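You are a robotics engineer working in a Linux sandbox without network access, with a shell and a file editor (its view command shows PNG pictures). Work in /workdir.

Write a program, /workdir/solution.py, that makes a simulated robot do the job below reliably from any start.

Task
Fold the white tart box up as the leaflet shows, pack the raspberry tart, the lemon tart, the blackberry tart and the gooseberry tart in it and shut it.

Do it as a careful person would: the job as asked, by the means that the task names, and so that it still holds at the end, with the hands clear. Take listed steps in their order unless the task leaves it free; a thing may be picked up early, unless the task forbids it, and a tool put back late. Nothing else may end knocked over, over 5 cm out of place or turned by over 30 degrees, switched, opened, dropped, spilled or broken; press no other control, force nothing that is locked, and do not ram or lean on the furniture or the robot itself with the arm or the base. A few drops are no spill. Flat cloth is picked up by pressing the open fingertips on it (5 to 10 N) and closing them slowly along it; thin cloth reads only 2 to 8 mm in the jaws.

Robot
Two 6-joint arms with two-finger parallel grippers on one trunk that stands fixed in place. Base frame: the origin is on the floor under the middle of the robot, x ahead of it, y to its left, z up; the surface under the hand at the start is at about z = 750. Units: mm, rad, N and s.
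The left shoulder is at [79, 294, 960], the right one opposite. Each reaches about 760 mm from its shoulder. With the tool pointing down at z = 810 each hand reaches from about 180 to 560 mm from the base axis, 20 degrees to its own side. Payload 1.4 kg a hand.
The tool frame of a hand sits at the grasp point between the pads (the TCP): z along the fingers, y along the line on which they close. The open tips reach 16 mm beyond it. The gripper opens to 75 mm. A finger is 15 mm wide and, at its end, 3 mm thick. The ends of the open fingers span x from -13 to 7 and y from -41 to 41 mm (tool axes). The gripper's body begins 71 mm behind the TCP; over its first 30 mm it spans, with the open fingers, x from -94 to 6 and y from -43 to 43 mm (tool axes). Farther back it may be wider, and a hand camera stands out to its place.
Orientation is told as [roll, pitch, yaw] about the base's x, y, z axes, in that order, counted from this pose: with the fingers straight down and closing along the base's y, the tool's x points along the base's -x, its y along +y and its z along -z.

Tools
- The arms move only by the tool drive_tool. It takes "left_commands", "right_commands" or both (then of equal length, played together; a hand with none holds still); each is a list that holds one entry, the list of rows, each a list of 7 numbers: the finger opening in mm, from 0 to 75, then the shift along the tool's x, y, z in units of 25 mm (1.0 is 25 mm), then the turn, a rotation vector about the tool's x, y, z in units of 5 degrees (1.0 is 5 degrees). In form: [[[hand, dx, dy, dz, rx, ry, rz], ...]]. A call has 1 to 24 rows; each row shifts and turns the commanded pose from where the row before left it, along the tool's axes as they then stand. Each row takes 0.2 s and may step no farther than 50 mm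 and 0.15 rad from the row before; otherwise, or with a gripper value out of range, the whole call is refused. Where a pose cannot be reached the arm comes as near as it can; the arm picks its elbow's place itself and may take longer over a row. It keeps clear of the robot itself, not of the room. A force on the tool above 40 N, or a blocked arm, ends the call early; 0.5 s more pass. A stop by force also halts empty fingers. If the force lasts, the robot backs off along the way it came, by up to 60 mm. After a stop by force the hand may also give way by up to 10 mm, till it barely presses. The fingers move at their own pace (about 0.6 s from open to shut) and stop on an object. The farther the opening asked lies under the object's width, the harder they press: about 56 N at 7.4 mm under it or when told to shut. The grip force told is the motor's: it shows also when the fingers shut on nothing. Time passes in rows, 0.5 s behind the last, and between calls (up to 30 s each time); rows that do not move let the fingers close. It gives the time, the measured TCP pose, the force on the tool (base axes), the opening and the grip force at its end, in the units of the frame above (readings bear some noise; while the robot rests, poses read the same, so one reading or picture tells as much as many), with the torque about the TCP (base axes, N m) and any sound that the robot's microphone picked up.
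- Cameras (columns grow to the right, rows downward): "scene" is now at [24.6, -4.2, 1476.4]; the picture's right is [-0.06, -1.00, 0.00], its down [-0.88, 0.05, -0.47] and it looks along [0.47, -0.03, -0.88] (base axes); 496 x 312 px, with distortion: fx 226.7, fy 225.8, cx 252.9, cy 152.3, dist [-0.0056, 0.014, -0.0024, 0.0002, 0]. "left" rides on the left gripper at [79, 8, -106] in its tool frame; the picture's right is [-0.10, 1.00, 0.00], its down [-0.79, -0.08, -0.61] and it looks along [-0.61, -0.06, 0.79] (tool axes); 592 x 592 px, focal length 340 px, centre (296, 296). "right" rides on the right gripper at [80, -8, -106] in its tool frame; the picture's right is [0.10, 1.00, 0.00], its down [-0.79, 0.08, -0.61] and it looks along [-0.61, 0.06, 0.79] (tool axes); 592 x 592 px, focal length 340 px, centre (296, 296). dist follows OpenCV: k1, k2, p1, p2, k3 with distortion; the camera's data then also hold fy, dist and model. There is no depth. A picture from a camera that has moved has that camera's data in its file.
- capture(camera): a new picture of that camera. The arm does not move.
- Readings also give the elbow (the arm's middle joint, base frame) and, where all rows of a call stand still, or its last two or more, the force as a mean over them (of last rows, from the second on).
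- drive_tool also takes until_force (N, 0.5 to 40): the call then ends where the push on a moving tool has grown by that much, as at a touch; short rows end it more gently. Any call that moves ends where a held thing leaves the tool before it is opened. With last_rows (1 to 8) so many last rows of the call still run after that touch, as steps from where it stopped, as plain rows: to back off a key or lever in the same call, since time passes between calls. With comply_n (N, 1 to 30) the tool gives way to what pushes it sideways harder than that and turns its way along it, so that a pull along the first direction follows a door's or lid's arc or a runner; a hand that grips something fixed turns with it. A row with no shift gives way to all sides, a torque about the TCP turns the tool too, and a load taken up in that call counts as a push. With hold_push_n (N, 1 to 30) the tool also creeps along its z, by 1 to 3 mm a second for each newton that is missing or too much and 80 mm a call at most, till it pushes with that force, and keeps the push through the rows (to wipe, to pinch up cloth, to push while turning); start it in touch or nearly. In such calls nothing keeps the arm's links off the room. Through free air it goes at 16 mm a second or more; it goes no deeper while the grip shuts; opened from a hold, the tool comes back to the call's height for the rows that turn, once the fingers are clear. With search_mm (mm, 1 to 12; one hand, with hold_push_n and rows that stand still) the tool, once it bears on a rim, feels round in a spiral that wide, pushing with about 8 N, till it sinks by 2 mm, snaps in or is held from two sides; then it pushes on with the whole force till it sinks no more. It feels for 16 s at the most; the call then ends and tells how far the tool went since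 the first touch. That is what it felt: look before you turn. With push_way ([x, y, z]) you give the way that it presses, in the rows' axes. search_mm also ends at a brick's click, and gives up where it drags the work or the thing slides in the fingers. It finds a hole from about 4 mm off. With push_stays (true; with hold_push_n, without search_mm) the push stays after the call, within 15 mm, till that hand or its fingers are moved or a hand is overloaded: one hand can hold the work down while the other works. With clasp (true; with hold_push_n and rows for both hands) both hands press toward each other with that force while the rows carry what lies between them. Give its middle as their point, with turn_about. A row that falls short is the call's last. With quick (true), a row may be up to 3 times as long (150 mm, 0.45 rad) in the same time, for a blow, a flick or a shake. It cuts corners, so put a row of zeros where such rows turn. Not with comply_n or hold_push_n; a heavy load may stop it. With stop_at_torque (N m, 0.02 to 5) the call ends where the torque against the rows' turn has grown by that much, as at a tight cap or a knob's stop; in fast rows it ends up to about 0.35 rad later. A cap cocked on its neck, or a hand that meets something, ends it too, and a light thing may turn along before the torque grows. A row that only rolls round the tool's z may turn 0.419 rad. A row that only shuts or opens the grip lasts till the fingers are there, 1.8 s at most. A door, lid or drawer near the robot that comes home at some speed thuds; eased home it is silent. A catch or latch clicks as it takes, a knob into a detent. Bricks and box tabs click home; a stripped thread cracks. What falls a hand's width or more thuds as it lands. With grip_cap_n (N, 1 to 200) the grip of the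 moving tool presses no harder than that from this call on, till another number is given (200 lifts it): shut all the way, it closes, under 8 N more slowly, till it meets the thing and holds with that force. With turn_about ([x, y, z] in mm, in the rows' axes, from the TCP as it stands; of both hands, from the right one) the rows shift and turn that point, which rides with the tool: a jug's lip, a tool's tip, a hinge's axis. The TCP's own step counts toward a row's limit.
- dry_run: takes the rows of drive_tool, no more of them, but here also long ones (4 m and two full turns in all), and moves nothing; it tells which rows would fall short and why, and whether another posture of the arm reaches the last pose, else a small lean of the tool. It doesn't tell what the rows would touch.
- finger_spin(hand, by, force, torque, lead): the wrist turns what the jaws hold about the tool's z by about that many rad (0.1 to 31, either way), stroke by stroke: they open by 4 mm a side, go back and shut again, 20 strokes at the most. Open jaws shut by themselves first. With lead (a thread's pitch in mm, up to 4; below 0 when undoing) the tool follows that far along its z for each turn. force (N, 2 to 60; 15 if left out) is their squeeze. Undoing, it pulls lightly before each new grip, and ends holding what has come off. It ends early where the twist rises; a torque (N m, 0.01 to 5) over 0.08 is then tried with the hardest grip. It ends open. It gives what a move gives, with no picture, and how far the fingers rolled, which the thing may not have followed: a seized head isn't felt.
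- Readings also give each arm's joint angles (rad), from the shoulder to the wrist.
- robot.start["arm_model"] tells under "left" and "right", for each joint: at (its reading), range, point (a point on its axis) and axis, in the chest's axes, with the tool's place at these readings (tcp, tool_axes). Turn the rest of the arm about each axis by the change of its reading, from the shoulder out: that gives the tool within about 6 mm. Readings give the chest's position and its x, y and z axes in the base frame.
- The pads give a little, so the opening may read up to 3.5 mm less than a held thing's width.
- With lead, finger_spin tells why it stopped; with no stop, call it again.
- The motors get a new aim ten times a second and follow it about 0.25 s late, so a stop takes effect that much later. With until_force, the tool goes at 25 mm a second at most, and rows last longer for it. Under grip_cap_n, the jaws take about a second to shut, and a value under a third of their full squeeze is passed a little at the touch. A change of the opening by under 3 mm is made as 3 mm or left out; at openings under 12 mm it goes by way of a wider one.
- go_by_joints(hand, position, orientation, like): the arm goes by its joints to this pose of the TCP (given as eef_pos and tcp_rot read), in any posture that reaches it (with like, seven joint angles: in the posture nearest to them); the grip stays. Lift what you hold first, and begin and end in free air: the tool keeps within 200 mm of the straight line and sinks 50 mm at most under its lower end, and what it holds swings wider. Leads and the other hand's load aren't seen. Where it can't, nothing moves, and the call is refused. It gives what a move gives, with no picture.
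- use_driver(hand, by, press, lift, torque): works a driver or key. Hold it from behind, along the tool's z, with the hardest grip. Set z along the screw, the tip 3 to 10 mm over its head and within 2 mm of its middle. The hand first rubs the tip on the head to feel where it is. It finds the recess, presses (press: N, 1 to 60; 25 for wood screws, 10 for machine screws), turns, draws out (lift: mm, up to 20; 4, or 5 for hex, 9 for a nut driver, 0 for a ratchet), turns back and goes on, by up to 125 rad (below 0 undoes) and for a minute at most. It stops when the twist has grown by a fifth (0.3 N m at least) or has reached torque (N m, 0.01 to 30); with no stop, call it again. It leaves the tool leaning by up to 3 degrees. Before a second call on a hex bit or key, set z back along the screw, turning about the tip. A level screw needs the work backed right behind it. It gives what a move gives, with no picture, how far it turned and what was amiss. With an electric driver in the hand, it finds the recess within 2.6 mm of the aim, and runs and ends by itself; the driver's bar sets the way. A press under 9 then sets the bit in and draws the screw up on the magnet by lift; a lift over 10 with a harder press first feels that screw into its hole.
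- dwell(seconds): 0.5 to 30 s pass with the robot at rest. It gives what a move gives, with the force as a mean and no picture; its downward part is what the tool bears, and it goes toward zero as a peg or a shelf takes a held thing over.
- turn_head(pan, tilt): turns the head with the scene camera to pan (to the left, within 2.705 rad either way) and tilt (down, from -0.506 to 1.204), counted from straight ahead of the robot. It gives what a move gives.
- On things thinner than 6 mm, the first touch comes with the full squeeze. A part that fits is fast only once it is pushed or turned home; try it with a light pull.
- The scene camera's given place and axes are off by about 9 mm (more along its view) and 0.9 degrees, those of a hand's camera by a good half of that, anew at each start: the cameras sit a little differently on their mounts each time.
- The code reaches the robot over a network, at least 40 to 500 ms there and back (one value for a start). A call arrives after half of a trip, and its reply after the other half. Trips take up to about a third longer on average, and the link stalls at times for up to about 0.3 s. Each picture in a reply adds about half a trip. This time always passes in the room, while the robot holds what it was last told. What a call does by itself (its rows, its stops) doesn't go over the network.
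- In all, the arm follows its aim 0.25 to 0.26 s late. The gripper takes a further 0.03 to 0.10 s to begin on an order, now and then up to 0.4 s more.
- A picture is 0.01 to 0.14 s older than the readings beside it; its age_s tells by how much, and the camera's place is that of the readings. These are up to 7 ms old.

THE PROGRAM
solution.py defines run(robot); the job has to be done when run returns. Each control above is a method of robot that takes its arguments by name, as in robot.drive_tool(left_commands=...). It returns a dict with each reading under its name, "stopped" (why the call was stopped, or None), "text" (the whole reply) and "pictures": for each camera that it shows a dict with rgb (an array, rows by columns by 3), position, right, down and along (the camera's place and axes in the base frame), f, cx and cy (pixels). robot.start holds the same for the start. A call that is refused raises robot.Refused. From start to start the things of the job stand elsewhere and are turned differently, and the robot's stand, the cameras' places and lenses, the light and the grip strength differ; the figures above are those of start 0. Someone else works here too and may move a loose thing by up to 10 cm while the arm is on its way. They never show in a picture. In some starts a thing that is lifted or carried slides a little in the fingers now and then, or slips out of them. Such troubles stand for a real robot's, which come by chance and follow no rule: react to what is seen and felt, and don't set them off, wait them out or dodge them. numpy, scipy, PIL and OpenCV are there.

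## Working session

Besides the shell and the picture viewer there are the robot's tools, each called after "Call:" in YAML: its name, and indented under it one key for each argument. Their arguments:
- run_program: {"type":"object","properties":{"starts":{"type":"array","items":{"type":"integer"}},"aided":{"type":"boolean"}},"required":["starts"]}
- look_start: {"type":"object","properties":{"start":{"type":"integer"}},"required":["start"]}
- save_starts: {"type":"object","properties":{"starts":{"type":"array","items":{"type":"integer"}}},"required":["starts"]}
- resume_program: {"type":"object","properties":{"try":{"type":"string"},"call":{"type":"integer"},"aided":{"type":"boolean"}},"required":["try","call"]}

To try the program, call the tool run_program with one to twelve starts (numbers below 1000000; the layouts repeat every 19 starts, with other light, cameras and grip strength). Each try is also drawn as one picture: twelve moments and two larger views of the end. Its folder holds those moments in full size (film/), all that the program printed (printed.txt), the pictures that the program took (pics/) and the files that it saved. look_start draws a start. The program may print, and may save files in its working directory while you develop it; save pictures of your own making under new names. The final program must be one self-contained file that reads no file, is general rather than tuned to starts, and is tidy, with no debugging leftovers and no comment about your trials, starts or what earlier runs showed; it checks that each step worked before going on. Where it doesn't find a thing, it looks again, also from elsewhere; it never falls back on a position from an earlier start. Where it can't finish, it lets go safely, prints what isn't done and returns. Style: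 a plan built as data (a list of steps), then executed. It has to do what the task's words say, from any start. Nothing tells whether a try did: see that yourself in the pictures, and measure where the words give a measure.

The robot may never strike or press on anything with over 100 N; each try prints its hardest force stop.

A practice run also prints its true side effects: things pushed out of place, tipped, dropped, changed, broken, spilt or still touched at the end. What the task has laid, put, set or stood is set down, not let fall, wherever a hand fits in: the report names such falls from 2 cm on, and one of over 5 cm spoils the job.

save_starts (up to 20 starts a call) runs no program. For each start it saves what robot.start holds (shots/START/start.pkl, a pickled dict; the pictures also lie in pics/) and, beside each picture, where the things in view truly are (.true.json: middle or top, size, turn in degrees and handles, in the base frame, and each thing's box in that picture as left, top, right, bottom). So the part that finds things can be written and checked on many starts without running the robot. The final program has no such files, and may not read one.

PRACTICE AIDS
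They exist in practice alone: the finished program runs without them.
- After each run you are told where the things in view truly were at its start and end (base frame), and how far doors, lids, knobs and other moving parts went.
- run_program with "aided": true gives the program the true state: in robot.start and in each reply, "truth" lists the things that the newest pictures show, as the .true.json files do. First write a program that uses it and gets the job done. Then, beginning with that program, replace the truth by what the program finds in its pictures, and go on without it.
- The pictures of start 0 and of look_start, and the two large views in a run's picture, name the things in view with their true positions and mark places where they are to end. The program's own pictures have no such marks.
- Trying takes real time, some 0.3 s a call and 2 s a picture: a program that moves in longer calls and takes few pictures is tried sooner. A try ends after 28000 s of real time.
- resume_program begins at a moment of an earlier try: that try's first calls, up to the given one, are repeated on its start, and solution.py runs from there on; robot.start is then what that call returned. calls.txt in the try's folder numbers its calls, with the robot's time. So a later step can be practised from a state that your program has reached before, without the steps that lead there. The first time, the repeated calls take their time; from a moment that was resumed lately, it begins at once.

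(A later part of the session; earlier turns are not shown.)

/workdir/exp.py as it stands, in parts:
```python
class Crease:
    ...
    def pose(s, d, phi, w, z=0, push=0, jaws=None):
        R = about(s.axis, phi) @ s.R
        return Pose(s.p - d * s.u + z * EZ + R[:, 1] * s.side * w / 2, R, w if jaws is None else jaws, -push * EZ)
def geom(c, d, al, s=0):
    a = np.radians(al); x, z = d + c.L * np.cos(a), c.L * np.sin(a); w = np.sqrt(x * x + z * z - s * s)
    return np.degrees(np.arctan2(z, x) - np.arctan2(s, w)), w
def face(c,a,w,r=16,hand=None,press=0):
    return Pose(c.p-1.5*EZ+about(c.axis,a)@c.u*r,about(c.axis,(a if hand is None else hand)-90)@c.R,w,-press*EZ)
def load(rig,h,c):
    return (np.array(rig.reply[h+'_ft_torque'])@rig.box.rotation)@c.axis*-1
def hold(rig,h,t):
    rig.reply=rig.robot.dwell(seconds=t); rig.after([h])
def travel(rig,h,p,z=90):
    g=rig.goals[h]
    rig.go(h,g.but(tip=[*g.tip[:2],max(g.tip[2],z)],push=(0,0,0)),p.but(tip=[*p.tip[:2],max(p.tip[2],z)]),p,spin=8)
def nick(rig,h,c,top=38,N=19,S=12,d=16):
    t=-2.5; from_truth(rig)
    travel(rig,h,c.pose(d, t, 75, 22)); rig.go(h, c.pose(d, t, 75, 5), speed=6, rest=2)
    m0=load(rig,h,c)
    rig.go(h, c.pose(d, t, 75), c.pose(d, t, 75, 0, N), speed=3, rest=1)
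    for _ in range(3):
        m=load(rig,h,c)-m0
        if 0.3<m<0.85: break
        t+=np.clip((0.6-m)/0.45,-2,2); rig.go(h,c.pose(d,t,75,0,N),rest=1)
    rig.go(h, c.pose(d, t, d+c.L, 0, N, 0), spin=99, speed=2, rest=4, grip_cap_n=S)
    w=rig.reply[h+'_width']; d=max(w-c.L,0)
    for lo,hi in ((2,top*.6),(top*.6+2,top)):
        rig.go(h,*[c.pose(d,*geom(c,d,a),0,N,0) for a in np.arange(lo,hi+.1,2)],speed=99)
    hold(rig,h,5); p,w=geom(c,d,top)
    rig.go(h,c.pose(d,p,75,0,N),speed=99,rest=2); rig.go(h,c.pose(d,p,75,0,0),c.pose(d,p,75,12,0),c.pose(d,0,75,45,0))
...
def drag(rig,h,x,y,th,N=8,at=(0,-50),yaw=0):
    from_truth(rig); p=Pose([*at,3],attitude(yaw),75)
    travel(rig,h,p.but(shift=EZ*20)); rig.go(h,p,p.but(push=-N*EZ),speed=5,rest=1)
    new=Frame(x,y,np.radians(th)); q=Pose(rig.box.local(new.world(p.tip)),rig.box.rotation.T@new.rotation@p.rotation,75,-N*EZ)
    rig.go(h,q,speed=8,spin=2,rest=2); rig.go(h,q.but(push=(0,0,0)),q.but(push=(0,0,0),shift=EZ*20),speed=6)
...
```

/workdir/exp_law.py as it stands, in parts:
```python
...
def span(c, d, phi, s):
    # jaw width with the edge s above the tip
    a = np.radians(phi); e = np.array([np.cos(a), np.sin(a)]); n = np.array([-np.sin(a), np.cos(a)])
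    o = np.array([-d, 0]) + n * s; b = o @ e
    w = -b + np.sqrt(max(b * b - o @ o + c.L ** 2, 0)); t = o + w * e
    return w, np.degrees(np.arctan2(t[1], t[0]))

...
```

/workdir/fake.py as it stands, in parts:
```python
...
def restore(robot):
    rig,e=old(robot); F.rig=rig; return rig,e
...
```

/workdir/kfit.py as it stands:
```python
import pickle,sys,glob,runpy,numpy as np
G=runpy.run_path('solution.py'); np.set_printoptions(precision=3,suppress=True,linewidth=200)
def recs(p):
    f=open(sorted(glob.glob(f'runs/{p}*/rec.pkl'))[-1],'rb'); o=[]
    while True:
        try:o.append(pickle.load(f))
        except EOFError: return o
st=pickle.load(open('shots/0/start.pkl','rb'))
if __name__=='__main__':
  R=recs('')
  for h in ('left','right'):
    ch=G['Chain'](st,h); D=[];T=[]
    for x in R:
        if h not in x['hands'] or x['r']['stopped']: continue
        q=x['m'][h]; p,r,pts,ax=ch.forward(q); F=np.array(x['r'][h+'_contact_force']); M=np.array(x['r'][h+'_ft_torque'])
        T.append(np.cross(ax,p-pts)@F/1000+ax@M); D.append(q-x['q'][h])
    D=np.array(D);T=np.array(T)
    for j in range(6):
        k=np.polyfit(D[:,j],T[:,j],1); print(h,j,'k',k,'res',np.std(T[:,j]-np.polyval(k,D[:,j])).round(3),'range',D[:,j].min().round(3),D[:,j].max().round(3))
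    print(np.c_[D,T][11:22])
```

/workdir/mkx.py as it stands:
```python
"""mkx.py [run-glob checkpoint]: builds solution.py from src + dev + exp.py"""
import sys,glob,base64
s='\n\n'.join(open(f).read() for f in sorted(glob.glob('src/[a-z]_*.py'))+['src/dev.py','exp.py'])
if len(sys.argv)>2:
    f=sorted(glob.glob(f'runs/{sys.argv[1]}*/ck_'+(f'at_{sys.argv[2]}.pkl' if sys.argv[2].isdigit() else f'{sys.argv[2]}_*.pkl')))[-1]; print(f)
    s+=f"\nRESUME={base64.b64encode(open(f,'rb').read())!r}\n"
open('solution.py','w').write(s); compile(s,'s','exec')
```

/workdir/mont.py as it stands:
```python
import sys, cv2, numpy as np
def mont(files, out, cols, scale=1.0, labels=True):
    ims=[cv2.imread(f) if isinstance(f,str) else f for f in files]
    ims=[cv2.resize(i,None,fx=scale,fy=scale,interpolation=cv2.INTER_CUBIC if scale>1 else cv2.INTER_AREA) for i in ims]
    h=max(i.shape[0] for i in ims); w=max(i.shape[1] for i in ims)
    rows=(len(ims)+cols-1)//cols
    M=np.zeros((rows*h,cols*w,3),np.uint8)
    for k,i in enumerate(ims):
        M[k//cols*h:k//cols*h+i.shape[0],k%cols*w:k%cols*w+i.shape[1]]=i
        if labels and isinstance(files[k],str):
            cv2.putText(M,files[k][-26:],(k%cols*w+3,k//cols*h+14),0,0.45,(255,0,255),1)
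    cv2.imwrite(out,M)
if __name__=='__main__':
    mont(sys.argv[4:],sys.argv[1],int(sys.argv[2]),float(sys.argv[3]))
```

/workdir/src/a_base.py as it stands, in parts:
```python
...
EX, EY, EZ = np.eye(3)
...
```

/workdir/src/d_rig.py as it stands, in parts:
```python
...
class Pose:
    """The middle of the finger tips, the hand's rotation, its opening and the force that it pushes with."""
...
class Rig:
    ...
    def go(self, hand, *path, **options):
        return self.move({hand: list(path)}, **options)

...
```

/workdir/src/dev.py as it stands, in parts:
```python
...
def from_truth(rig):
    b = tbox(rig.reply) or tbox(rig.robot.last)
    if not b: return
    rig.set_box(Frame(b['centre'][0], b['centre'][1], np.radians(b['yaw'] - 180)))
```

View /workdir/runs/033_start14/film.png

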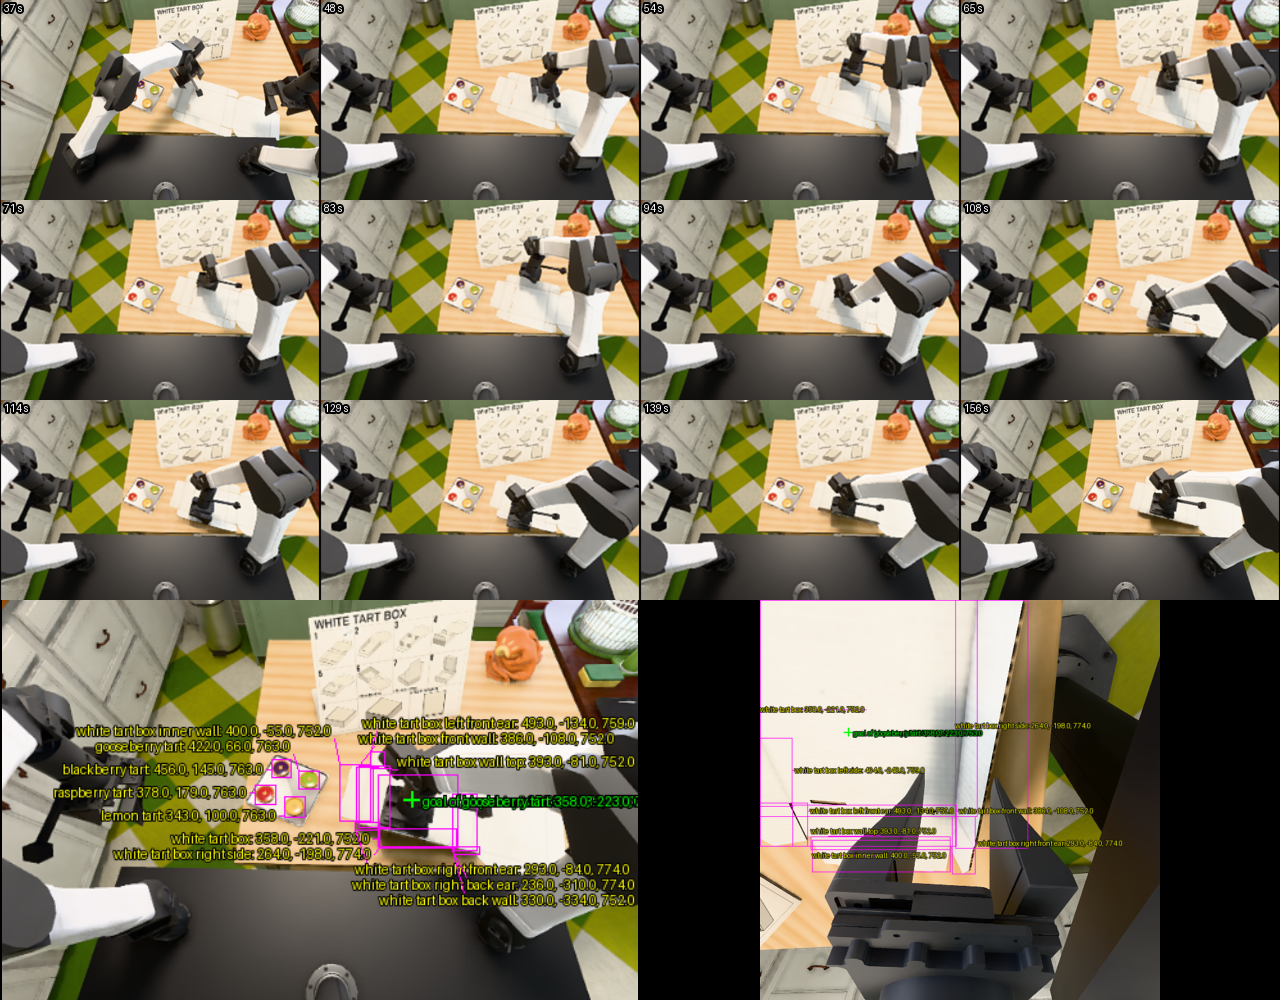

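```bash
cd /workdir && cat lay.py; ls shots | tr '\n' ' '; ls shots/0 shots/0/pics; python3 - <<'E'
import json,glob
for s in range(19):
    T={}
    for f in glob.glob(f'shots/{s}/pics/*.true.json'):
        d=json.load(open(f)); d=d if isinstance(d,list) else d.get('things',d)
        for t in d: T[t['name']]=t
    b=T['white tart box']; sh=T.get('small baking sheet')
    print(s,[int(v) for v in b['centre'][:2]],int(b['yaw']%360-180),'sheet',sh and [int(v) for v in sh['centre'][:2]],sh and int((sh['yaw']+45)%90-45),[ (k,[int(v) for v in t['centre']]) for k,t in T.items() if 'tart' not in k and 'sheet' not in k and 'centre' in t])
E
```

```text
from kfit import *
import cv2,json
from mont import mont
S=3.5
def ortho(v,z=750):
    x,y=np.meshgrid(np.arange(900,0,-S),np.arange(450,-800,-S),indexing='ij')
    p=v.project(np.stack([x,y,x*0+z],-1)).astype(np.float32)
    return cv2.remap(v.rgb,p[...,0],p[...,1],cv2.INTER_LINEAR)
px=lambda x,y:(int((450-y)/S),int((900-x)/S))
if __name__=='__main__':
    ims=[]
    for s in range(19):
        st=pickle.load(open(f'shots/{s}/start.pkl','rb')); im=ortho(G['View'](st['pictures']['scene']))[...,::-1].copy()
        for y in (300,-300):
            cv2.circle(im,px(60,y),int(480/S),(255,0,0),1); cv2.circle(im,px(60,y),4,(255,0,0),-1)
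        cv2.line(im,px(170,450),px(170,-800),(0,0,255),1); cv2.putText(im,str(s),(3,20),0,0.7,(255,0,255),2); ims.append(im)
    mont(ims,'v/a.png',5)
0 1 10 11 12 13 14 15 16 17 18 2 3 4 5 6 7 8 9 shots/0:
pics
start.pkl

shots/0/pics:
000_left.json
000_left.png
000_left.true.json
000_right.json
000_right.png
000_right.true.json
000_scene.json
000_scene.png
000_scene.true.json
0 [444, -156] -14 sheet [401, 197] -32 []
1 [386, -235] 28 sheet [429, 101] -25 []
2 [430, -143] -18 sheet [433, 219] -3 []
3 [463, -73] -19 sheet [381, 270] 10 []
4 [391, -58] 10 sheet None None []
5 [442, -164] -17 sheet None None []
6 [445, -288] -25 sheet None None []
7 [378, -173] 27 sheet [319, 159] -24 []
8 [319, -92] 30 sheet [388, 260] 16 []
9 [456, -169] 13 sheet [463, 177] -2 []
10 [380, -71] -2 sheet [435, 260] -15 []
11 [360, -307] -18 sheet None None []
12 [417, -142] -21 sheet [414, 197] 6 []
13 [407, -90] 6 sheet [449, 270] 33 []
14 [350, -206] -19 sheet [400, 123] -24 []
15 [446, -288] 4 sheet [348, 75] -29 []
16 [296, -219] -16 sheet None None []
17 [457, -79] 8 sheet [504, 261] 5 []
18 [332, -243] -12 sheet [283, 97] -16 []
```

```bash
cd /workdir && python3 lay.py && python3 -c "
import cv2; print(cv2.imread('v/a.png').shape)"
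```

```text
(1032, 1790, 3)
```

View /workdir/v/a.png

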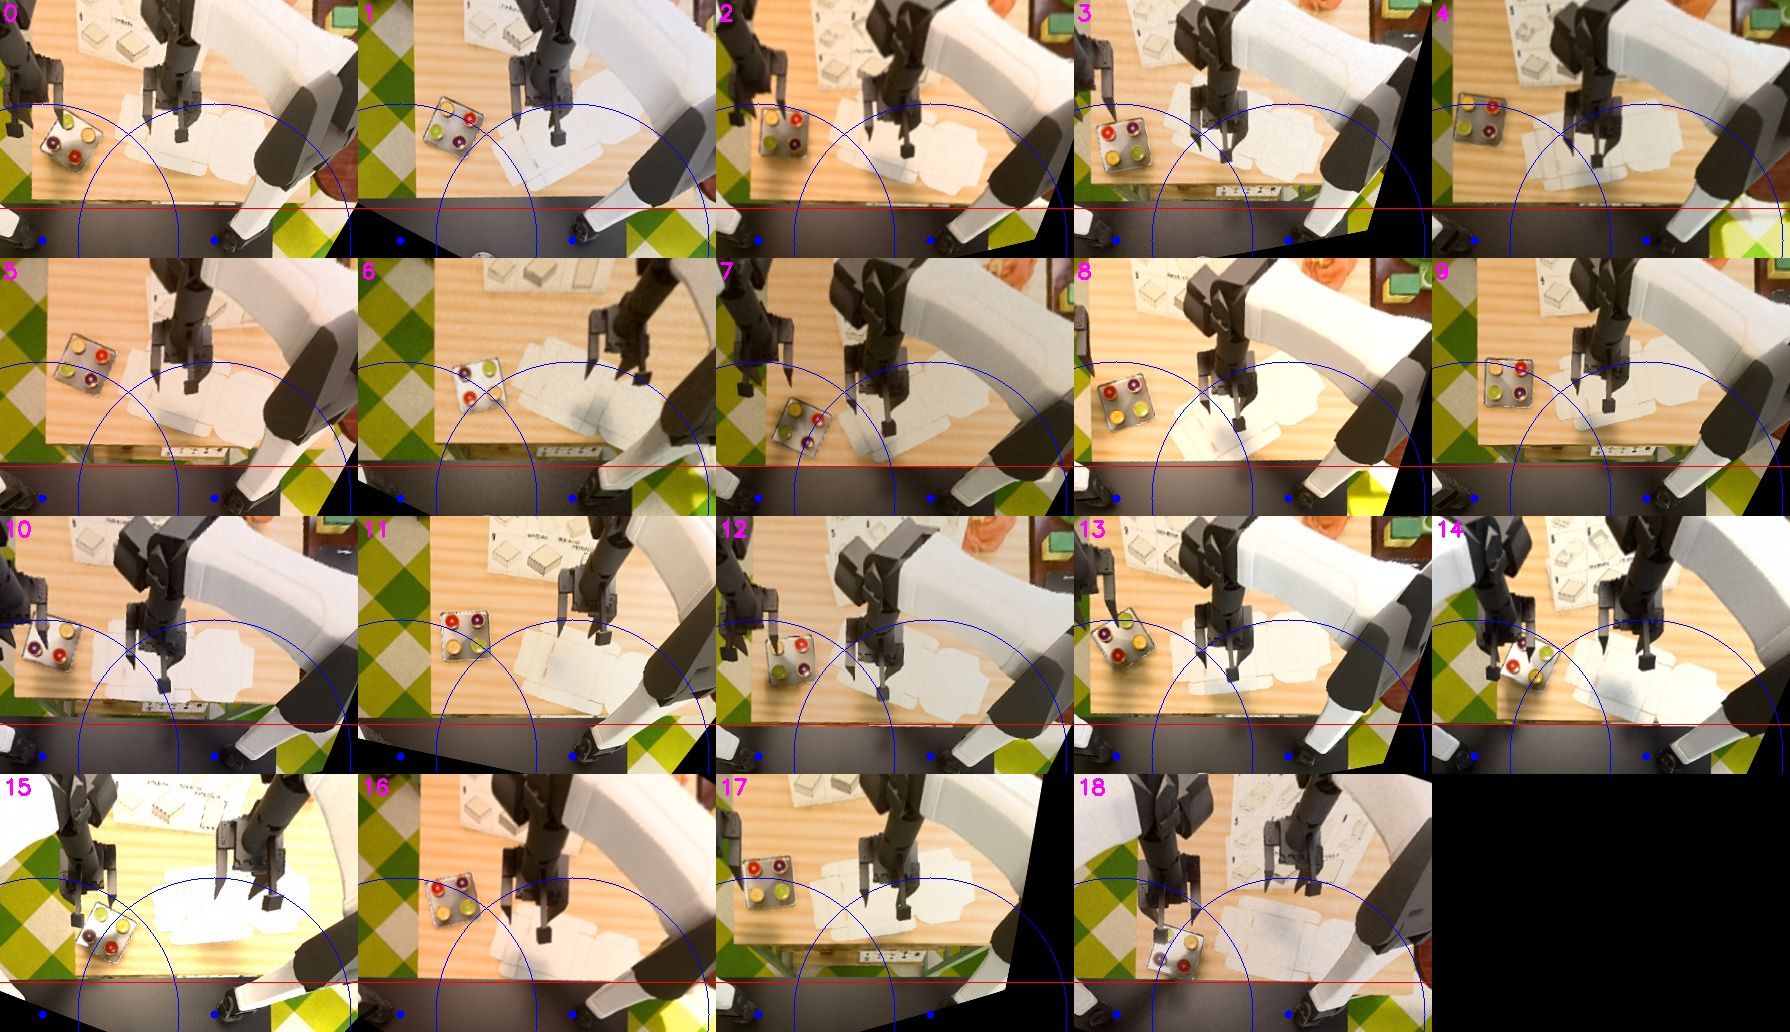

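```bash
cd /workdir
python3 - <<'E'
s=open('crease.py').read()
s=s[:s.index('def nick')]
s+='''def span(c,d,al,phi):
    a,p=np.radians([al,phi])
    if al<90+phi: return (d+c.L*np.cos(a)+1.5*np.sin(a))*np.cos(p)+(c.L*np.sin(a)-1.5-1.5*np.cos(a))*np.sin(p)
    return (1.5+d*np.sin(a)+1.5*np.cos(a))/np.sin(a-p)
def pinch(rig,h,c,d,a0,a1,t,N,S,wait,most=30):
    rig.go(h,c.pose(d,t,span(c,d,a0,t) if a0 else d+c.L,0,N,0),spin=99,speed=4,rest=4,grip_cap_n=S)
    w=rig.reply[h+'_width']+1.5; d=max(w-(span(c,0,a0,t) if a0 else c.L),0)
    s=max(c.L*np.sin(np.radians(a0))-1.5-w*np.sin(np.radians(t)),0) if a0 else 0
    path=[geom(c,d,a,s) for a in np.arange(a0+2,a1+.1,2)]; path=[p for p in path if p[0]<=most]
    rig.go(h,*[c.pose(d,*p,0,N,0) for p in path],speed=99)
    if wait: hold(rig,h,wait)
    return d,path[-1]
def side(rig,h,c,N=19,S=12,d=17,most=33):
    t=-3; from_truth(rig)
    travel(rig,h,c.pose(d, t, 75, 22)); rig.go(h, c.pose(d, t, 75, 5), speed=6, rest=2)
    rig.go(h, c.pose(d, t, 75), c.pose(d, t, 75, 0, N), speed=3, rest=1)
    for a0,a1,wait in ((0,30,2),(14,62,4)):
        d1,(p,w)=pinch(rig,h,c,d,a0,a1,t,N,S,wait)
        rig.go(h,c.pose(d,p,75,0,N),speed=99,rest=1); t=0; rig.go(h,c.pose(d,t,75,0,N),spin=4,rest=1)
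    d1,(p,w)=pinch(rig,h,c,d,32,90,t,N,S,0,most)
    rig.go(h,*[c.pose(d,p,x,0,N,x-2) for x in np.arange(w-3.2,10,-3.2)],speed=99,grip_cap_n=200)
    rig.go(h,c.pose(2,p,3,0,5,0),speed=4,rest=2)
    hold(rig,h,8)
    rig.go(h,c.pose(2,0,3,2,0,0),spin=5); rig.go(h,c.pose(20,0,50,5,0),speed=99,rest=2); rig.go(h,c.pose(20,0,50,70,0))
'''
open('crease.py','w').write(s)
E
cat crease.py > exp.py; cat >> exp.py <<'E'
def run(robot):
    rig, _ = restore(robot); h='right'
    side(rig,h,Crease('FS',[86.5, 0], [1, 0], 49, True),most=40)
    side(rig,h,Crease('NS',[-86.5, 0], [-1, 0], 49, False))
E
python3 mkx.py 025 cal && python3 fake.py
```

```text
runs/025_start14/ck_cal_28.pkl
fake ok
```

Call:
resume_program:
  try: "025_start14"
  call: 28
  aided: true

```text
start 14: the program ran to its end; ended at 153 s after 42 calls; force stops 1, the hardest at 44 N; side effects: none; picture: runs/034_start14/film.png
truly, at the start (base frame, mm): white tart box middle [350.0, -206.0, 751.0], turned 161.0 degrees; raspberry tart middle [378.0, 179.0, 763.0], turned -114.0 degrees; white tart box inside top [349.0, -208.0, 753.0], turned 161.0 degrees; lemon tart middle [343.0, 100.0, 763.0], turned -114.0 degrees; blackberry tart middle [456.0, 145.0, 763.0], turned -114.0 degrees; gooseberry tart middle [422.0, 66.0, 763.0], turned -114.0 degrees; small baking sheet middle [400.0, 123.0, 755.0], turned -114.0 degrees; white tart box right front ear middle [284.0, -59.0, 751.0], turned to -0.0 degrees (shut 90.0, open 0.0); white tart box right side middle [245.0, -170.0, 751.0], turned to 0.0 degrees (shut 90.0, open 0.0); white tart box front wall middle [388.0, -96.0, 751.0], turned to -0.0 degrees (shut 90.0, open 0.0); white tart box wall top middle [397.0,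 -70.0, 751.0], turned to -0.0 degrees (shut 90.0, open 0.0); white tart box inner wall middle [406.0, -44.0, 751.0], turned to 0.0 degrees (shut 90.0, open 0.0); white tart box right back ear middle [207.0, -279.0, 751.0], turned to 0.0 degrees (shut 90.0, open 0.0); white tart box left front ear middle [493.0, -131.0, 751.0], turned to -0.0 degrees (shut 90.0, open 0.0); white tart box left side middle [455.0, -242.0, 751.0], turned to 0.0 degrees (shut 90.0, open 0.0); white tart box back wall middle [312.0, -316.0, 751.0], turned to -0.0 degrees (shut 90.0, open 0.0)
truly, at the end (base frame, mm): white tart box middle [336.0, -198.0, 752.0], turned 163.0 degrees; raspberry tart middle [378.0, 179.0, 763.0], turned -114.0 degrees; white tart box inside top [335.0, -200.0, 753.0], turned 163.0 degrees; lemon tart middle [343.0, 100.0, 763.0], turned -114.0 degrees; blackberry tart middle [456.0, 145.0, 763.0], turned -114.0 degrees; gooseberry tart middle [422.0, 66.0, 763.0], turned -114.0 degrees; white tart box right side middle [230.0, -165.0, 752.0], turned to 0.0 degrees (shut 90.0, open 0.0); white tart box right front ear middle [265.0, -53.0, 752.0], turned to 0.0 degrees (shut 90.0, open 0.0); white tart box right back ear middle [195.0, -276.0, 752.0], turned to 0.1 degrees (shut 90.0, open 0.0); white tart box front wall middle [370.0, -87.0, 752.0], turned to 0.0 degrees (shut 90.0, open 0.0); white tart box back wall middle [301.0, -309.0, 752.0], turned to 0.0 degrees (shut 90.0, open 0.0); white tart box wall top middle [379.0, -61.0, 752.0], turned to -0.0 degrees (shut 90.0, open 0.0); white tart box inner wall middle [387.0, -34.0, 752.0], turned to -0.0 degrees (shut 90.0, open 0.0); white tart box left side middle [440.0, -231.0, 762.0], turned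 to 24.3 degrees (shut 90.0, open 0.0); white tart box left front ear middle [475.0, -119.0, 762.0], turned to -0.0 degrees (shut 90.0, open 0.0); white tart box left back ear middle [405.0, -341.0, 762.0], turned to 0.0 degrees (shut 90.0, open 0.0)
truly, parts that move: white tart box right front ear turns from 90 (shut) to 0 (open) degrees: -0 at the start, -0 to -0 on the way, 0 at the end; white tart box right side turns from 90 (shut) to 0 (open) degrees: 0 at the start, 0 to 0.4 on the way, 0 at the end; white tart box front wall turns from 90 (shut) to 0 (open) degrees: -0 at the start, -0 to 0.1 on the way, 0 at the end; white tart box wall top turns from 90 (shut) to 0 (open) degrees: -0 at the start, -0 to -0 on the way, -0 at the end; white tart box inner wall turns from 90 (shut) to 0 (open) degrees: 0 at the start, 0 to 0 on the way, -0 at the end; white tart box right back ear turns from 90 (shut) to 0 (open) degrees: 0 at the start, 0 to 0.1 on the way, 0.1 at the end; white tart box left front ear turns from 90 (shut) to 0 (open) degrees: -0 at the start, -0 to -0 on the way, -0 at the end; white tart box left side turns from 90 (shut) to 0 (open) degrees: 0 at the start, 0 to 66 on the way, 24.3 at the end
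```

```bash
cd /workdir && ./lg 70
```

```text
/workdir/runs/034_start14
#29 r g[107,0,23] e[-6.5,-2.0,1.4] w75 F[-1,1,2] r[0,1,0] M[-8,2,-4] G0 B350,-206,751,-19  
#30 r g[107,0,6] e[-0.8,1.0,0.4] w75 F[-1,0,3] r[0,0,0] M[-5,2,0] G0 B350,-206,751,-19  
#31 r g[107,0,1] e[1.4,1.1,0.3] w74 F[-5,0,28] r[0,-1,0] M[9,-116,13] G0 B350,-206,751,-19  
#32 r g[102,0,1] e[3.9,1.5,0.2] w71 F[5,2,25] r[0,-1,0] M[-20,74,2] G8 B351,-206,751,-19 FS1 
#33 r g[96,0,15] e[5.8,1.9,0.6] w66 F[6,0,20] r[0,-1,1] M[-1,47,9] G10 B351,-206,751,-19 FS35 
#34 r g[96,0,15] e[6.0,2.0,0.8] w66 F[6,0,19] r[1,-1,1] M[-2,40,0] G10 B351,-206,751,-19 FS35 
#35 r g[105,0,16] e[2.2,0.0,-0.3] w74 F[0,1,25] r[0,0,1] M[2,45,-16] G0 B351,-206,751,-19 FS14 
#36 r g[107,0,3] e[4.3,2.4,1.1] w74 F[1,0,24] r[1,-1,1] M[-17,64,-1] G0 B351,-206,751,-19 FS14 
#37 r g[102,0,3] e[4.2,3.0,0.4] w68 F[4,0,25] r[1,-1,1] M[-3,64,4] G14 B351,-206,751,-19 FS16 
#38 r g[93,0,18] e[2.2,5.6,-1.4] w49 F[3,2,20] r[2,0,1] M[2,11,-11] G4 B336,-202,751,-17 FS43 
#39 r g[93,0,18] e[0.6,6.5,-2.3] w45 F[4,-1,17] r[2,0,1] M[6,15,-2] G16 B331,-201,751,-17 FS40 
#40 r g[102,0,21] e[2.6,5.0,0.9] w73 F[2,0,22] r[1,-1,1] M[-7,25,-17] G0 B330,-201,751,-16 FS20 
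#41 r g[107,0,3] e[3.5,4.7,-0.2] w74 F[1,1,26] r[1,-1,1] M[-12,74,-4] G0 B330,-201,752,-16 FS15 
#42 r g[99,0,3] e[-2.8,5.8,-0.6] w45 F[0,0,26] r[2,1,0] M[-2,45,11] G14 B330,-201,752,-17 FS14 
#43 r g[99,0,17] e[-9.4,2.0,-3.8] w45 F[-7,2,38] r[1,2,0] M[37,72,-18] G11 B330,-201,751,-17 FS52 
#44 r g[74,0,7] e[12.6,1.6,15.4] w30 F[-1,-1,38] r[-1,-4,1] M[14,52,23] G53 B330,-201,751,-16 FS66 
#45 r g[84,1,18] e[0.0,0.0,0.0] w40 F[-1,-1,3] r[0,0,0] M[4,7,3] G0 B324,-200,751,-16 FS32 stopped in row 3 (right hand): the force on the tool passed its limit at 44 N (the readings are from after th
#46 r g[84,1,18] e[-0.0,-0.6,-0.5] w30 F[-1,-2,1] r[0,0,0] M[4,4,1] G0 B324,-200,752,-16 FS32 
#47 r g[86,0,5] e[9.3,1.7,1.1] w0 F[-2,-1,4] r[0,-3,0] M[1,-16,-4] G41 B326,-200,760,-16 tilt6 BW2 FS14 
#48 r g[92,0,8] e[-3.0,-1.2,0.8] w50 F[-3,-1,3] r[-1,0,0] M[-2,-12,-6] G0 B344,-204,753,-19 tilt1 FS14 
#49 r g[92,0,73] e[2.3,0.8,-1.1] w50 F[0,1,-2] r[0,-1,0] M[-3,-7,-1] G0 B344,-204,752,-19 FS24 
#50 r g[-107,0,23] e[-3.3,-7.9,0.1] w75 F[-1,0,0] r[-2,1,0] M[-5,6,2] G0 B344,-204,752,-19 FS24 
#51 r g[-107,0,6] e[-1.2,-1.6,-1.3] w75 F[0,0,3] r[-1,0,0] M[0,6,2] G0 B344,-204,752,-19 FS24 
#52 r g[-107,0,1] e[-4.8,-5.3,-0.7] w74 F[3,2,33] r[-1,1,0] M[28,108,-3] G0 B344,-204,752,-19 FS24 
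#53 r g[-102,0,1] e[-4.8,-4.5,-0.0] w59 F[-4,3,31] r[-1,1,0] M[14,-37,8] G8 B342,-203,751,-19 FS24 
#54 r g[-102,0,15] e[21.8,0.4,-10.4] w0 F[1,-5,17] r[0,-6,2] M[-2,-11,-11] G6 B341,-201,751,-18 FS24 
#55 r g[-102,0,15] e[21.7,0.4,-10.5] w0 F[0,-4,18] r[0,-5,2] M[1,-12,-6] G6 B341,-201,751,-18 FS24 
#56 r g[-104,0,18] e[-8.0,-1.2,2.7] w73 F[-1,2,27] r[0,2,0] M[19,-67,23] G0 B341,-201,751,-18 FS24 
#57 r g[-107,0,3] e[-9.5,-2.1,0.7] w74 F[-8,3,32] r[0,2,-1] M[11,-120,36] G0 B341,-201,751,-18 FS24 
#58 r g[-102,0,3] e[-2.0,-0.5,0.2] w49 F[-4,1,30] r[0,0,0] M[8,-30,3] G8 B341,-201,751,-18 FS24 
#59 r g[-106,0,15] e[23.4,0.6,-10.3] w0 F[2,-2,24] r[0,-6,2] M[8,-13,-8] G27 B340,-200,751,-18 FS24 
#60 r g[-106,0,15] e[23.2,0.6,-10.2] w0 F[4,0,24] r[0,-6,2] M[2,-12,-1] G27 B340,-200,751,-18 FS24 
#61 r g[-102,0,21] e[-9.8,-0.3,2.9] w73 F[-7,1,22] r[0,2,-1] M[16,-40,15] G0 B340,-200,751,-18 FS24 
#62 r g[-107,0,3] e[-12.4,-2.8,0.3] w74 F[-8,3,33] r[0,3,-1] M[12,-125,37] G0 B340,-200,751,-18 FS24 
#63 r g[-99,0,3] e[-3.4,-1.6,-0.5] w40 F[-5,3,30] r[0,0,-1] M[7,-58,-3] G0 B340,-200,751,-18 FS24 
#64 r g[-104,0,14] e[19.6,0.3,-9.6] w0 F[4,0,30] r[0,-6,1] M[7,-18,-12] G0 B340,-199,751,-18 FS24 
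#65 r g[-74,0,6] e[-10.2,-0.9,1.7] w8 F[-9,-1,20] r[-1,2,-1] M[4,-3,9] G0 B340,-199,751,-18 FS24 
#66 r g[-86,0,4] e[2.0,0.5,-0.1] w0 F[7,1,11] r[0,-1,0] M[9,1,4] G41 B339,-199,751,-18 FS24 
#67 r g[-86,0,4] e[1.8,0.5,0.0] w0 F[4,0,10] r[0,-1,0] M[9,3,4] G41 B339,-199,751,-18 FS24 
#68 r g[-86,0,5] e[-4.2,-1.9,-0.6] w0 F[2,2,-2] r[-1,1,0] M[3,7,5] G41 B336,-198,752,-17 FS24 
#69 r g[-92,0,8] e[-1.8,-2.5,-0.8] w50 F[2,2,-2] r[-1,0,0] M[5,4,5] G0 B336,-198,752,-17 FS24 
#70 r g[-92,0,73] e[2.2,4.0,-2.2] w50 F[1,-1,-2] r[0,-1,0] M[8,1,4] G0 B336,-198,752,-17 FS24 
```

```bash
cd /workdir && python3 - <<'E'
s=open('crease.py').read()
s=s[:s.index('def span')]
s+='''def nick(rig,h,c,top=36,N=17,S=12,d=18):
    t=-3; from_truth(rig)
    travel(rig,h,c.pose(d, t, 75, 22)); rig.go(h, c.pose(d, t, 75, 5), speed=6, rest=2)
    rig.go(h, c.pose(d, t, 75), c.pose(d, t, 75, 0, N), speed=3, rest=1)
    d=10
    rig.go(h, *[c.pose(d+(w-59)/2, t, w, 0, N, w-1.5) for w in (71,67,63,59)], speed=99, rest=1, grip_cap_n=200)
    rig.go(h, *[c.pose(d, p, 59, 0, N, 0) for p in np.arange(t,3,.6)], speed=99, grip_cap_n=S)
    rig.go(h,*[c.pose(d,*geom(c,d,a),0,N,0) for a in np.arange(6,top+.1,2)],speed=99)
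    hold(rig,h,4); p,w=geom(c,d,top)
    rig.go(h,c.pose(d,p,75,0,N),speed=99,rest=1); rig.go(h,c.pose(d,p,75,0,0),c.pose(d,p,75,8,0),c.pose(d,0,75,8,0),spin=5)
def bite(rig,h,c,al,S=25,z=4):
    from_truth(rig); D=c.L*np.sin(np.radians(al))-z
    def at(a,w,out=0,jaws=0):
        a=np.radians(a); return Pose(c.p+c.u*(c.L*np.cos(a)+1.5*np.sin(a)+out-w/2)+EZ*(c.L*np.sin(a)-3-D),c.R,jaws)
    span=lambda a: D/np.tan(np.radians(a))+3/np.sin(np.radians(a))
    rig.go(h,at(al,75,12,75),speed=4,rest=2)
    rig.go(h,at(al,span(al)),speed=4,rest=4,grip_cap_n=S)
    A=np.linspace(90,al,100); W=np.arange(span(al)-1.2,3,-1.2)
    P=[at(np.interp(x,span(A),A),x) for x in W]+[at(90,3)]
    for i in range(0,len(P),12): rig.go(h,*P[i:i+12],speed=3)
    return c.L-D
def overfold(rig,h,c,a0,top,r=18):
    from_truth(rig)
    rig.go(h,*[face(c,a,0,r,press=3) for a in np.arange(a0,top+.1,5)],speed=99,grip_cap_n=200)
    hold(rig,h,8); b=top*.6+5
    rig.go(h,*[face(c,a,0,r) for a in np.linspace(top,b,8)],face(c,b,45,r+2),face(c,b,45,r+2),face(c,b,45,r+2),face(c,90,45,62))
'''
open('crease.py','w').write(s)
E
cat crease.py > exp.py; cat >> exp.py <<'E'
def run(robot):
    rig, _ = restore(robot); h='right'
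    c=Crease('FS',[86.5, 0], [1, 0], 49, True)
    nick(rig,h,c); r=bite(rig,h,c,17); overfold(rig,h,c,90,135,r)
    c=Crease('NS',[-86.5, 0], [-1, 0], 49, False)
    nick(rig,h,c); r=bite(rig,h,c,17); overfold(rig,h,c,90,125,r)
E
python3 mkx.py 025 cal && python3 fake.py
```

```text
runs/025_start14/ck_cal_28.pkl
fake ok
```

Call:
resume_program:
  try: "025_start14"
  call: 28
  aided: true

```text
start 14: the program crashed; ended at 101 s after 18 calls; force stops 0; side effects: none; picture: runs/035_start14/film.png
truly, at the start (base frame, mm): white tart box middle [350.0, -206.0, 751.0], turned 161.0 degrees; raspberry tart middle [378.0, 179.0, 763.0], turned -114.0 degrees; white tart box inside top [349.0, -208.0, 753.0], turned 161.0 degrees; lemon tart middle [343.0, 100.0, 763.0], turned -114.0 degrees; blackberry tart middle [456.0, 145.0, 763.0], turned -114.0 degrees; gooseberry tart middle [422.0, 66.0, 763.0], turned -114.0 degrees; small baking sheet middle [400.0, 123.0, 755.0], turned -114.0 degrees; white tart box right front ear middle [284.0, -59.0, 751.0], turned to -0.0 degrees (shut 90.0, open 0.0); white tart box right side middle [245.0, -170.0, 751.0], turned to 0.0 degrees (shut 90.0, open 0.0); white tart box front wall middle [388.0, -96.0, 751.0], turned to -0.0 degrees (shut 90.0, open 0.0); white tart box wall top middle [397.0, -70.0, 751.0], turned to -0.0 degrees (shut 90.0, open 0.0); white tart box inner wall middle [406.0, -44.0, 751.0], turned to 0.0 degrees (shut 90.0, open 0.0); white tart box right back ear middle [207.0, -279.0, 751.0], turned to 0.0 degrees (shut 90.0, open 0.0); white tart box left front ear middle [493.0, -131.0, 751.0], turned to -0.0 degrees (shut 90.0, open 0.0); white tart box left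 side middle [455.0, -242.0, 751.0], turned to 0.0 degrees (shut 90.0, open 0.0); white tart box back wall middle [312.0, -316.0, 751.0], turned to -0.0 degrees (shut 90.0, open 0.0)
truly, at the end (base frame, mm): white tart box middle [309.0, -196.0, 752.0], turned 164.0 degrees; raspberry tart middle [378.0, 179.0, 763.0], turned -114.0 degrees; white tart box inside top [309.0, -198.0, 753.0], turned 164.0 degrees; lemon tart middle [343.0, 100.0, 763.0], turned -114.0 degrees; blackberry tart middle [456.0, 145.0, 763.0], turned -114.0 degrees; gooseberry tart middle [422.0, 66.0, 763.0], turned -114.0 degrees; white tart box right side middle [202.0, -165.0, 752.0], turned to 1.1 degrees (shut 90.0, open 0.0); white tart box right front ear middle [236.0, -52.0, 752.0], turned to 0.2 degrees (shut 90.0, open 0.0); white tart box right back ear middle [170.0, -276.0, 752.0], turned to 0.0 degrees (shut 90.0, open 0.0); white tart box front wall middle [342.0, -85.0, 752.0], turned to 0.0 degrees (shut 90.0, open 0.0); white tart box back wall middle [277.0, -308.0, 752.0], turned to -0.0 degrees (shut 90.0, open 0.0); white tart box wall top middle [350.0, -58.0, 752.0], turned to -0.0 degrees (shut 90.0, open 0.0); white tart box inner wall middle [357.0, -31.0, 752.0], turned to -0.0 degrees (shut 90.0, open 0.0); white tart box left side middle [414.0, -227.0, 761.0], turned to 23.3 degrees (shut 90.0, open 0.0); white tart box left front ear middle [447.0, -114.0, 761.0], turned to 0.1 degrees (shut 90.0, open 0.0); white tart box left back ear middle [381.0, -338.0, 761.0], turned to -0.0 degrees (shut 90.0, open 0.0)
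truly, parts that move: white tart box right front ear turns from 90 (shut) to 0 (open) degrees: -0 at the start, -0 to 0.2 on the way, 0.2 at the end; white tart box right side turns from 90 (shut) to 0 (open) degrees: 0 at the start, 0 to 1.1 on the way, 1.1 at the end; white tart box front wall turns from 90 (shut) to 0 (open) degrees: -0 at the start, -0 to 0.1 on the way, 0 at the end; white tart box wall top turns from 90 (shut) to 0 (open) degrees: -0 at the start, -0 to -0 on the way, -0 at the end; white tart box inner wall turns from 90 (shut) to 0 (open) degrees: 0 at the start, 0 to 0 on the way, -0 at the end; white tart box right back ear turns from 90 (shut) to 0 (open) degrees: 0 at the start, 0 to 0 on the way, 0 at the end; white tart box left front ear turns from 90 (shut) to 0 (open) degrees: -0 at the start, -0 to 0.2 on the way, 0.1 at the end; white tart box left side turns from 90 (shut) to 0 (open) degrees: 0 at the start, 0 to 41.6 on the way, 23.3 at the end
Traceback (most recent call last):
  File "solution.py", line 681, in run
    nick(rig,h,c); r=bite(rig,h,c,17); overfold(rig,h,c,90,125,r)
    ~~~~^^^^^^^^^
  File "solution.py", line 652, in nick
    travel(rig,h,c.pose(d, t, 75, 22)); rig.go(h, c.pose(d, t, 75, 5), speed=6, rest=2)
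    ~~~~~~^^^^^^^^^^^^^^^^^^^^^^^^^^^^
  File "solution.py", line 649, in travel
    rig.go(h,g.but(tip=[*g.tip[:2],max(g.tip[2],z)],push=(0,0,0)),p.but(tip=[*p.tip[:2],max(p.tip[2],z)]),p,spin=8)
    ~~~~~~^^^^^^^^^^^^^^^^^^^^^^^^^^^^^^^^^^^^^^^^^^^^^^^^^^^^^^^^^^^^^^^^^^^^^^^^^^^^^^^^^^^^^^^^^^^^^^^^^^^^^^^^^
  File "solution.py", line 520, in go
    return self.move({hand: list(path)}, **options)
           ~~~~~~~~~^^^^^^^^^^^^^^^^^^^^^^^^^^^^^^^
  File "solution.py", line 503, in move
    raise Trouble(f"the {short[0]} arm is in the robot's own way")
<run_path>.Trouble: the right arm is in the robot's own way
```

```bash
cd /workdir && ./lg 70
```

```text
/workdir/runs/035_start14
#29 r g[106,0,23] e[-5.4,-2.2,1.4] w75 F[0,0,1] r[0,1,0] M[-7,6,-3] G0 B350,-206,751,-19  
#30 r g[106,0,6] e[-0.7,1.0,0.3] w75 F[-1,0,3] r[0,0,0] M[-5,2,0] G0 B350,-206,751,-19  
#31 r g[106,0,1] e[0.9,1.0,0.4] w74 F[-2,1,24] r[0,-1,0] M[4,-97,9] G0 B350,-206,751,-19  
#32 r g[106,0,1] e[3.6,1.7,0.4] w59 F[1,1,24] r[0,-1,0] M[-13,51,-6] G11 B347,-205,751,-19  
#33 r g[106,0,4] e[2.3,3.1,0.2] w59 F[4,1,21] r[1,0,1] M[-10,71,4] G10 B347,-205,751,-19 FS7 
#34 r g[101,0,17] e[1.2,2.2,-0.3] w55 F[3,1,23] r[1,0,1] M[8,53,2] G8 B347,-205,751,-19 FS40 
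#35 r g[101,0,17] e[-11.8,3.6,-10.5] w5 F[0,0,11] r[2,3,1] M[-1,-11,-1] G0 B346,-205,751,-19 FS17 
#36 r g[109,0,22] e[5.9,2.8,1.0] w74 F[5,2,16] r[1,-1,1] M[-7,23,-10] G0 B345,-205,751,-19 FS17 
#37 r g[114,0,11] e[4.7,2.1,1.7] w75 F[-5,-3,2] r[0,-1,0] M[-1,-3,0] G0 B343,-205,752,-18 FS17 
#38 r g[108,0,4] e[-0.1,-1.1,-1.0] w75 F[6,3,-3] r[0,0,0] M[-4,2,0] G0 B343,-205,752,-18 FS17 
#39 r g[112,0,4] e[0.7,-1.0,0.7] w43 F[-4,-2,2] r[0,0,0] M[-1,-3,-6] G0 B337,-204,752,-18 FS17 
#40 r g[117,0,10] e[-0.1,-0.5,3.4] w20 F[3,2,3] r[0,0,0] M[1,28,-13] G19 B334,-203,751,-17 FS28 
#41 r g[115,0,23] e[-3.4,-0.7,1.2] w12 F[-1,0,-1] r[0,1,0] M[-8,15,-2] G21 B331,-204,752,-17 FS42 
#42 r g[93,1,38] e[0.0,0.0,0.0] w0 F[0,1,-1] r[0,0,0] M[0,-3,0] G21 B309,-196,752,-16 FS23 NS1 stopped in row 14 (right hand): the held thing left the tool; the commanded pose is now the measured one
#43 r g[59,0,29] e[-5.8,-1.9,-5.9] w0 F[1,0,2] r[0,2,0] M[-5,9,3] G22 B309,-196,752,-16 FS23 NS1 
#44 r g[59,0,29] e[-6.1,-1.6,-5.6] w0 F[1,0,1] r[0,2,0] M[-4,8,6] G21 B309,-196,752,-16 FS23 NS1 
#45 r g[86,0,64] e[0.0,0.2,-1.0] w45 F[4,2,0] r[0,0,0] M[2,6,5] G0 B309,-196,752,-16 FS23 NS1 
#46 r g[-101,3,91] e[0.0,0.0,0.0] w75 F[2,3,0] r[0,0,0] M[3,5,8] G0 B309,-196,752,-16 FS23 NS1  right hand out of reach, approached as far as the arm can: row 7 (row 7: the arm would meet the robot's 
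    return self.move({hand: list(path)}, **options)
           ~~~~~~~~~^^^^^^^^^^^^^^^^^^^^^^^^^^^^^^^
  File "solution.py", line 503, in move
    raise Trouble(f"the {short[0]} arm is in the robot's own way")
<run_path>.Trouble: the right arm is in the robot's own way
```

```bash
cd /workdir && nproc; free -g | head -2; python3 -c "
import mujoco; print(mujoco.__version__)
import pickle; s=pickle.load(open('shots/14/start.pkl','rb')); print([k for k in s]); print(s['arm_model']['right']['range'])
import json; print(json.dumps(json.load(open('shots/14/pics/000_scene.true.json')))[:900])"; cat mont.py; python3 -c "import numba" 
```

```text
2
               total        used        free      shared  buff/cache   available
Mem:               3           0           3           0           0           3
3.10.0
['stopped', 'text', 't', 'left_eef_pos', 'left_tcp_rot', 'left_contact_force', 'left_ft_torque', 'left_width', 'left_gripper_force', 'left_joint angles', 'left_elbow', 'right_eef_pos', 'right_tcp_rot', 'right_contact_force', 'right_ft_torque', 'right_width', 'right_gripper_force', 'right_joint angles', 'right_elbow', 'chest position', 'chest axes', 'head pan, tilt', 'pictures', 'arm_model']
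[[-2.58309, 3.01942], [-1.53589, 2.05949], [0.0, 0.0], [0.03491, 3.05433], [-1.53589, 1.53589], [0.03491, 3.10669], [-2.05949, 2.05949]]
{"time_s": 0.0, "things": [{"name": "white tart box", "centre": [350.0, -206.0, 751.0], "size": [173.0, 183.0, 3.0], "yaw": 161.0, "tilt": 0, "foot_top_z": [750.0, 753.0], "box": [287, 133, 353, 196]}, {"name": "raspberry tart", "centre": [378.0, 179.0, 763.0], "size": [53.0, 53.0, 19.0], "yaw": -114.0, "tilt": 0, "foot_top_z": [754.0, 773.0], "box": [197, 144, 213, 159]}, {"name": "white tart box inside", "top": [349.0, -208.0, 753.0], "size": [146.0, 146.0], "yaw": 161.0}, {"name": "lemon tart", "centre": [343.0, 100.0, 763.0], "size": [53.0, 53.0, 19.0], "yaw": -114.0, "tilt": 0, "foot_top_z": [754.0, 773.0], "box": [220, 153, 236, 169]}, {"name": "blackberry tart", "centre": [456.0, 145.0, 763.0], "size": [53.0, 53.0, 19.0], "yaw": -114.0, "tilt": 0, "foot_top_z": [754.0, 773.0], "box": [210, 124, 220, 138]}, {"name": "gooseberry tart", "centre": [422.0, 66.0, 763.0], "size": [53.0, 
import sys, cv2, numpy as np
def mont(files, out, cols, scale=1.0, labels=True):
    ims=[cv2.imread(f) if isinstance(f,str) else f for f in files]
    ims=[cv2.resize(i,None,fx=scale,fy=scale,interpolation=cv2.INTER_CUBIC if scale>1 else cv2.INTER_AREA) for i in ims]
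    h=max(i.shape[0] for i in ims); w=max(i.shape[1] for i in ims)
    rows=(len(ims)+cols-1)//cols
    M=np.zeros((rows*h,cols*w,3),np.uint8)
    for k,i in enumerate(ims):
        M[k//cols*h:k//cols*h+i.shape[0],k%cols*w:k%cols*w+i.shape[1]]=i
        if labels and isinstance(files[k],str):
            cv2.putText(M,files[k][-26:],(k%cols*w+3,k//cols*h+14),0,0.45,(255,0,255),1)
    cv2.imwrite(out,M)
if __name__=='__main__':
    mont(sys.argv[4:],sys.argv[1],int(sys.argv[2]),float(sys.argv[3]))Traceback (most recent call last):
  File "<string>", line 1, in <module>
    import numba
ModuleNotFoundError: No module named 'numba'
```

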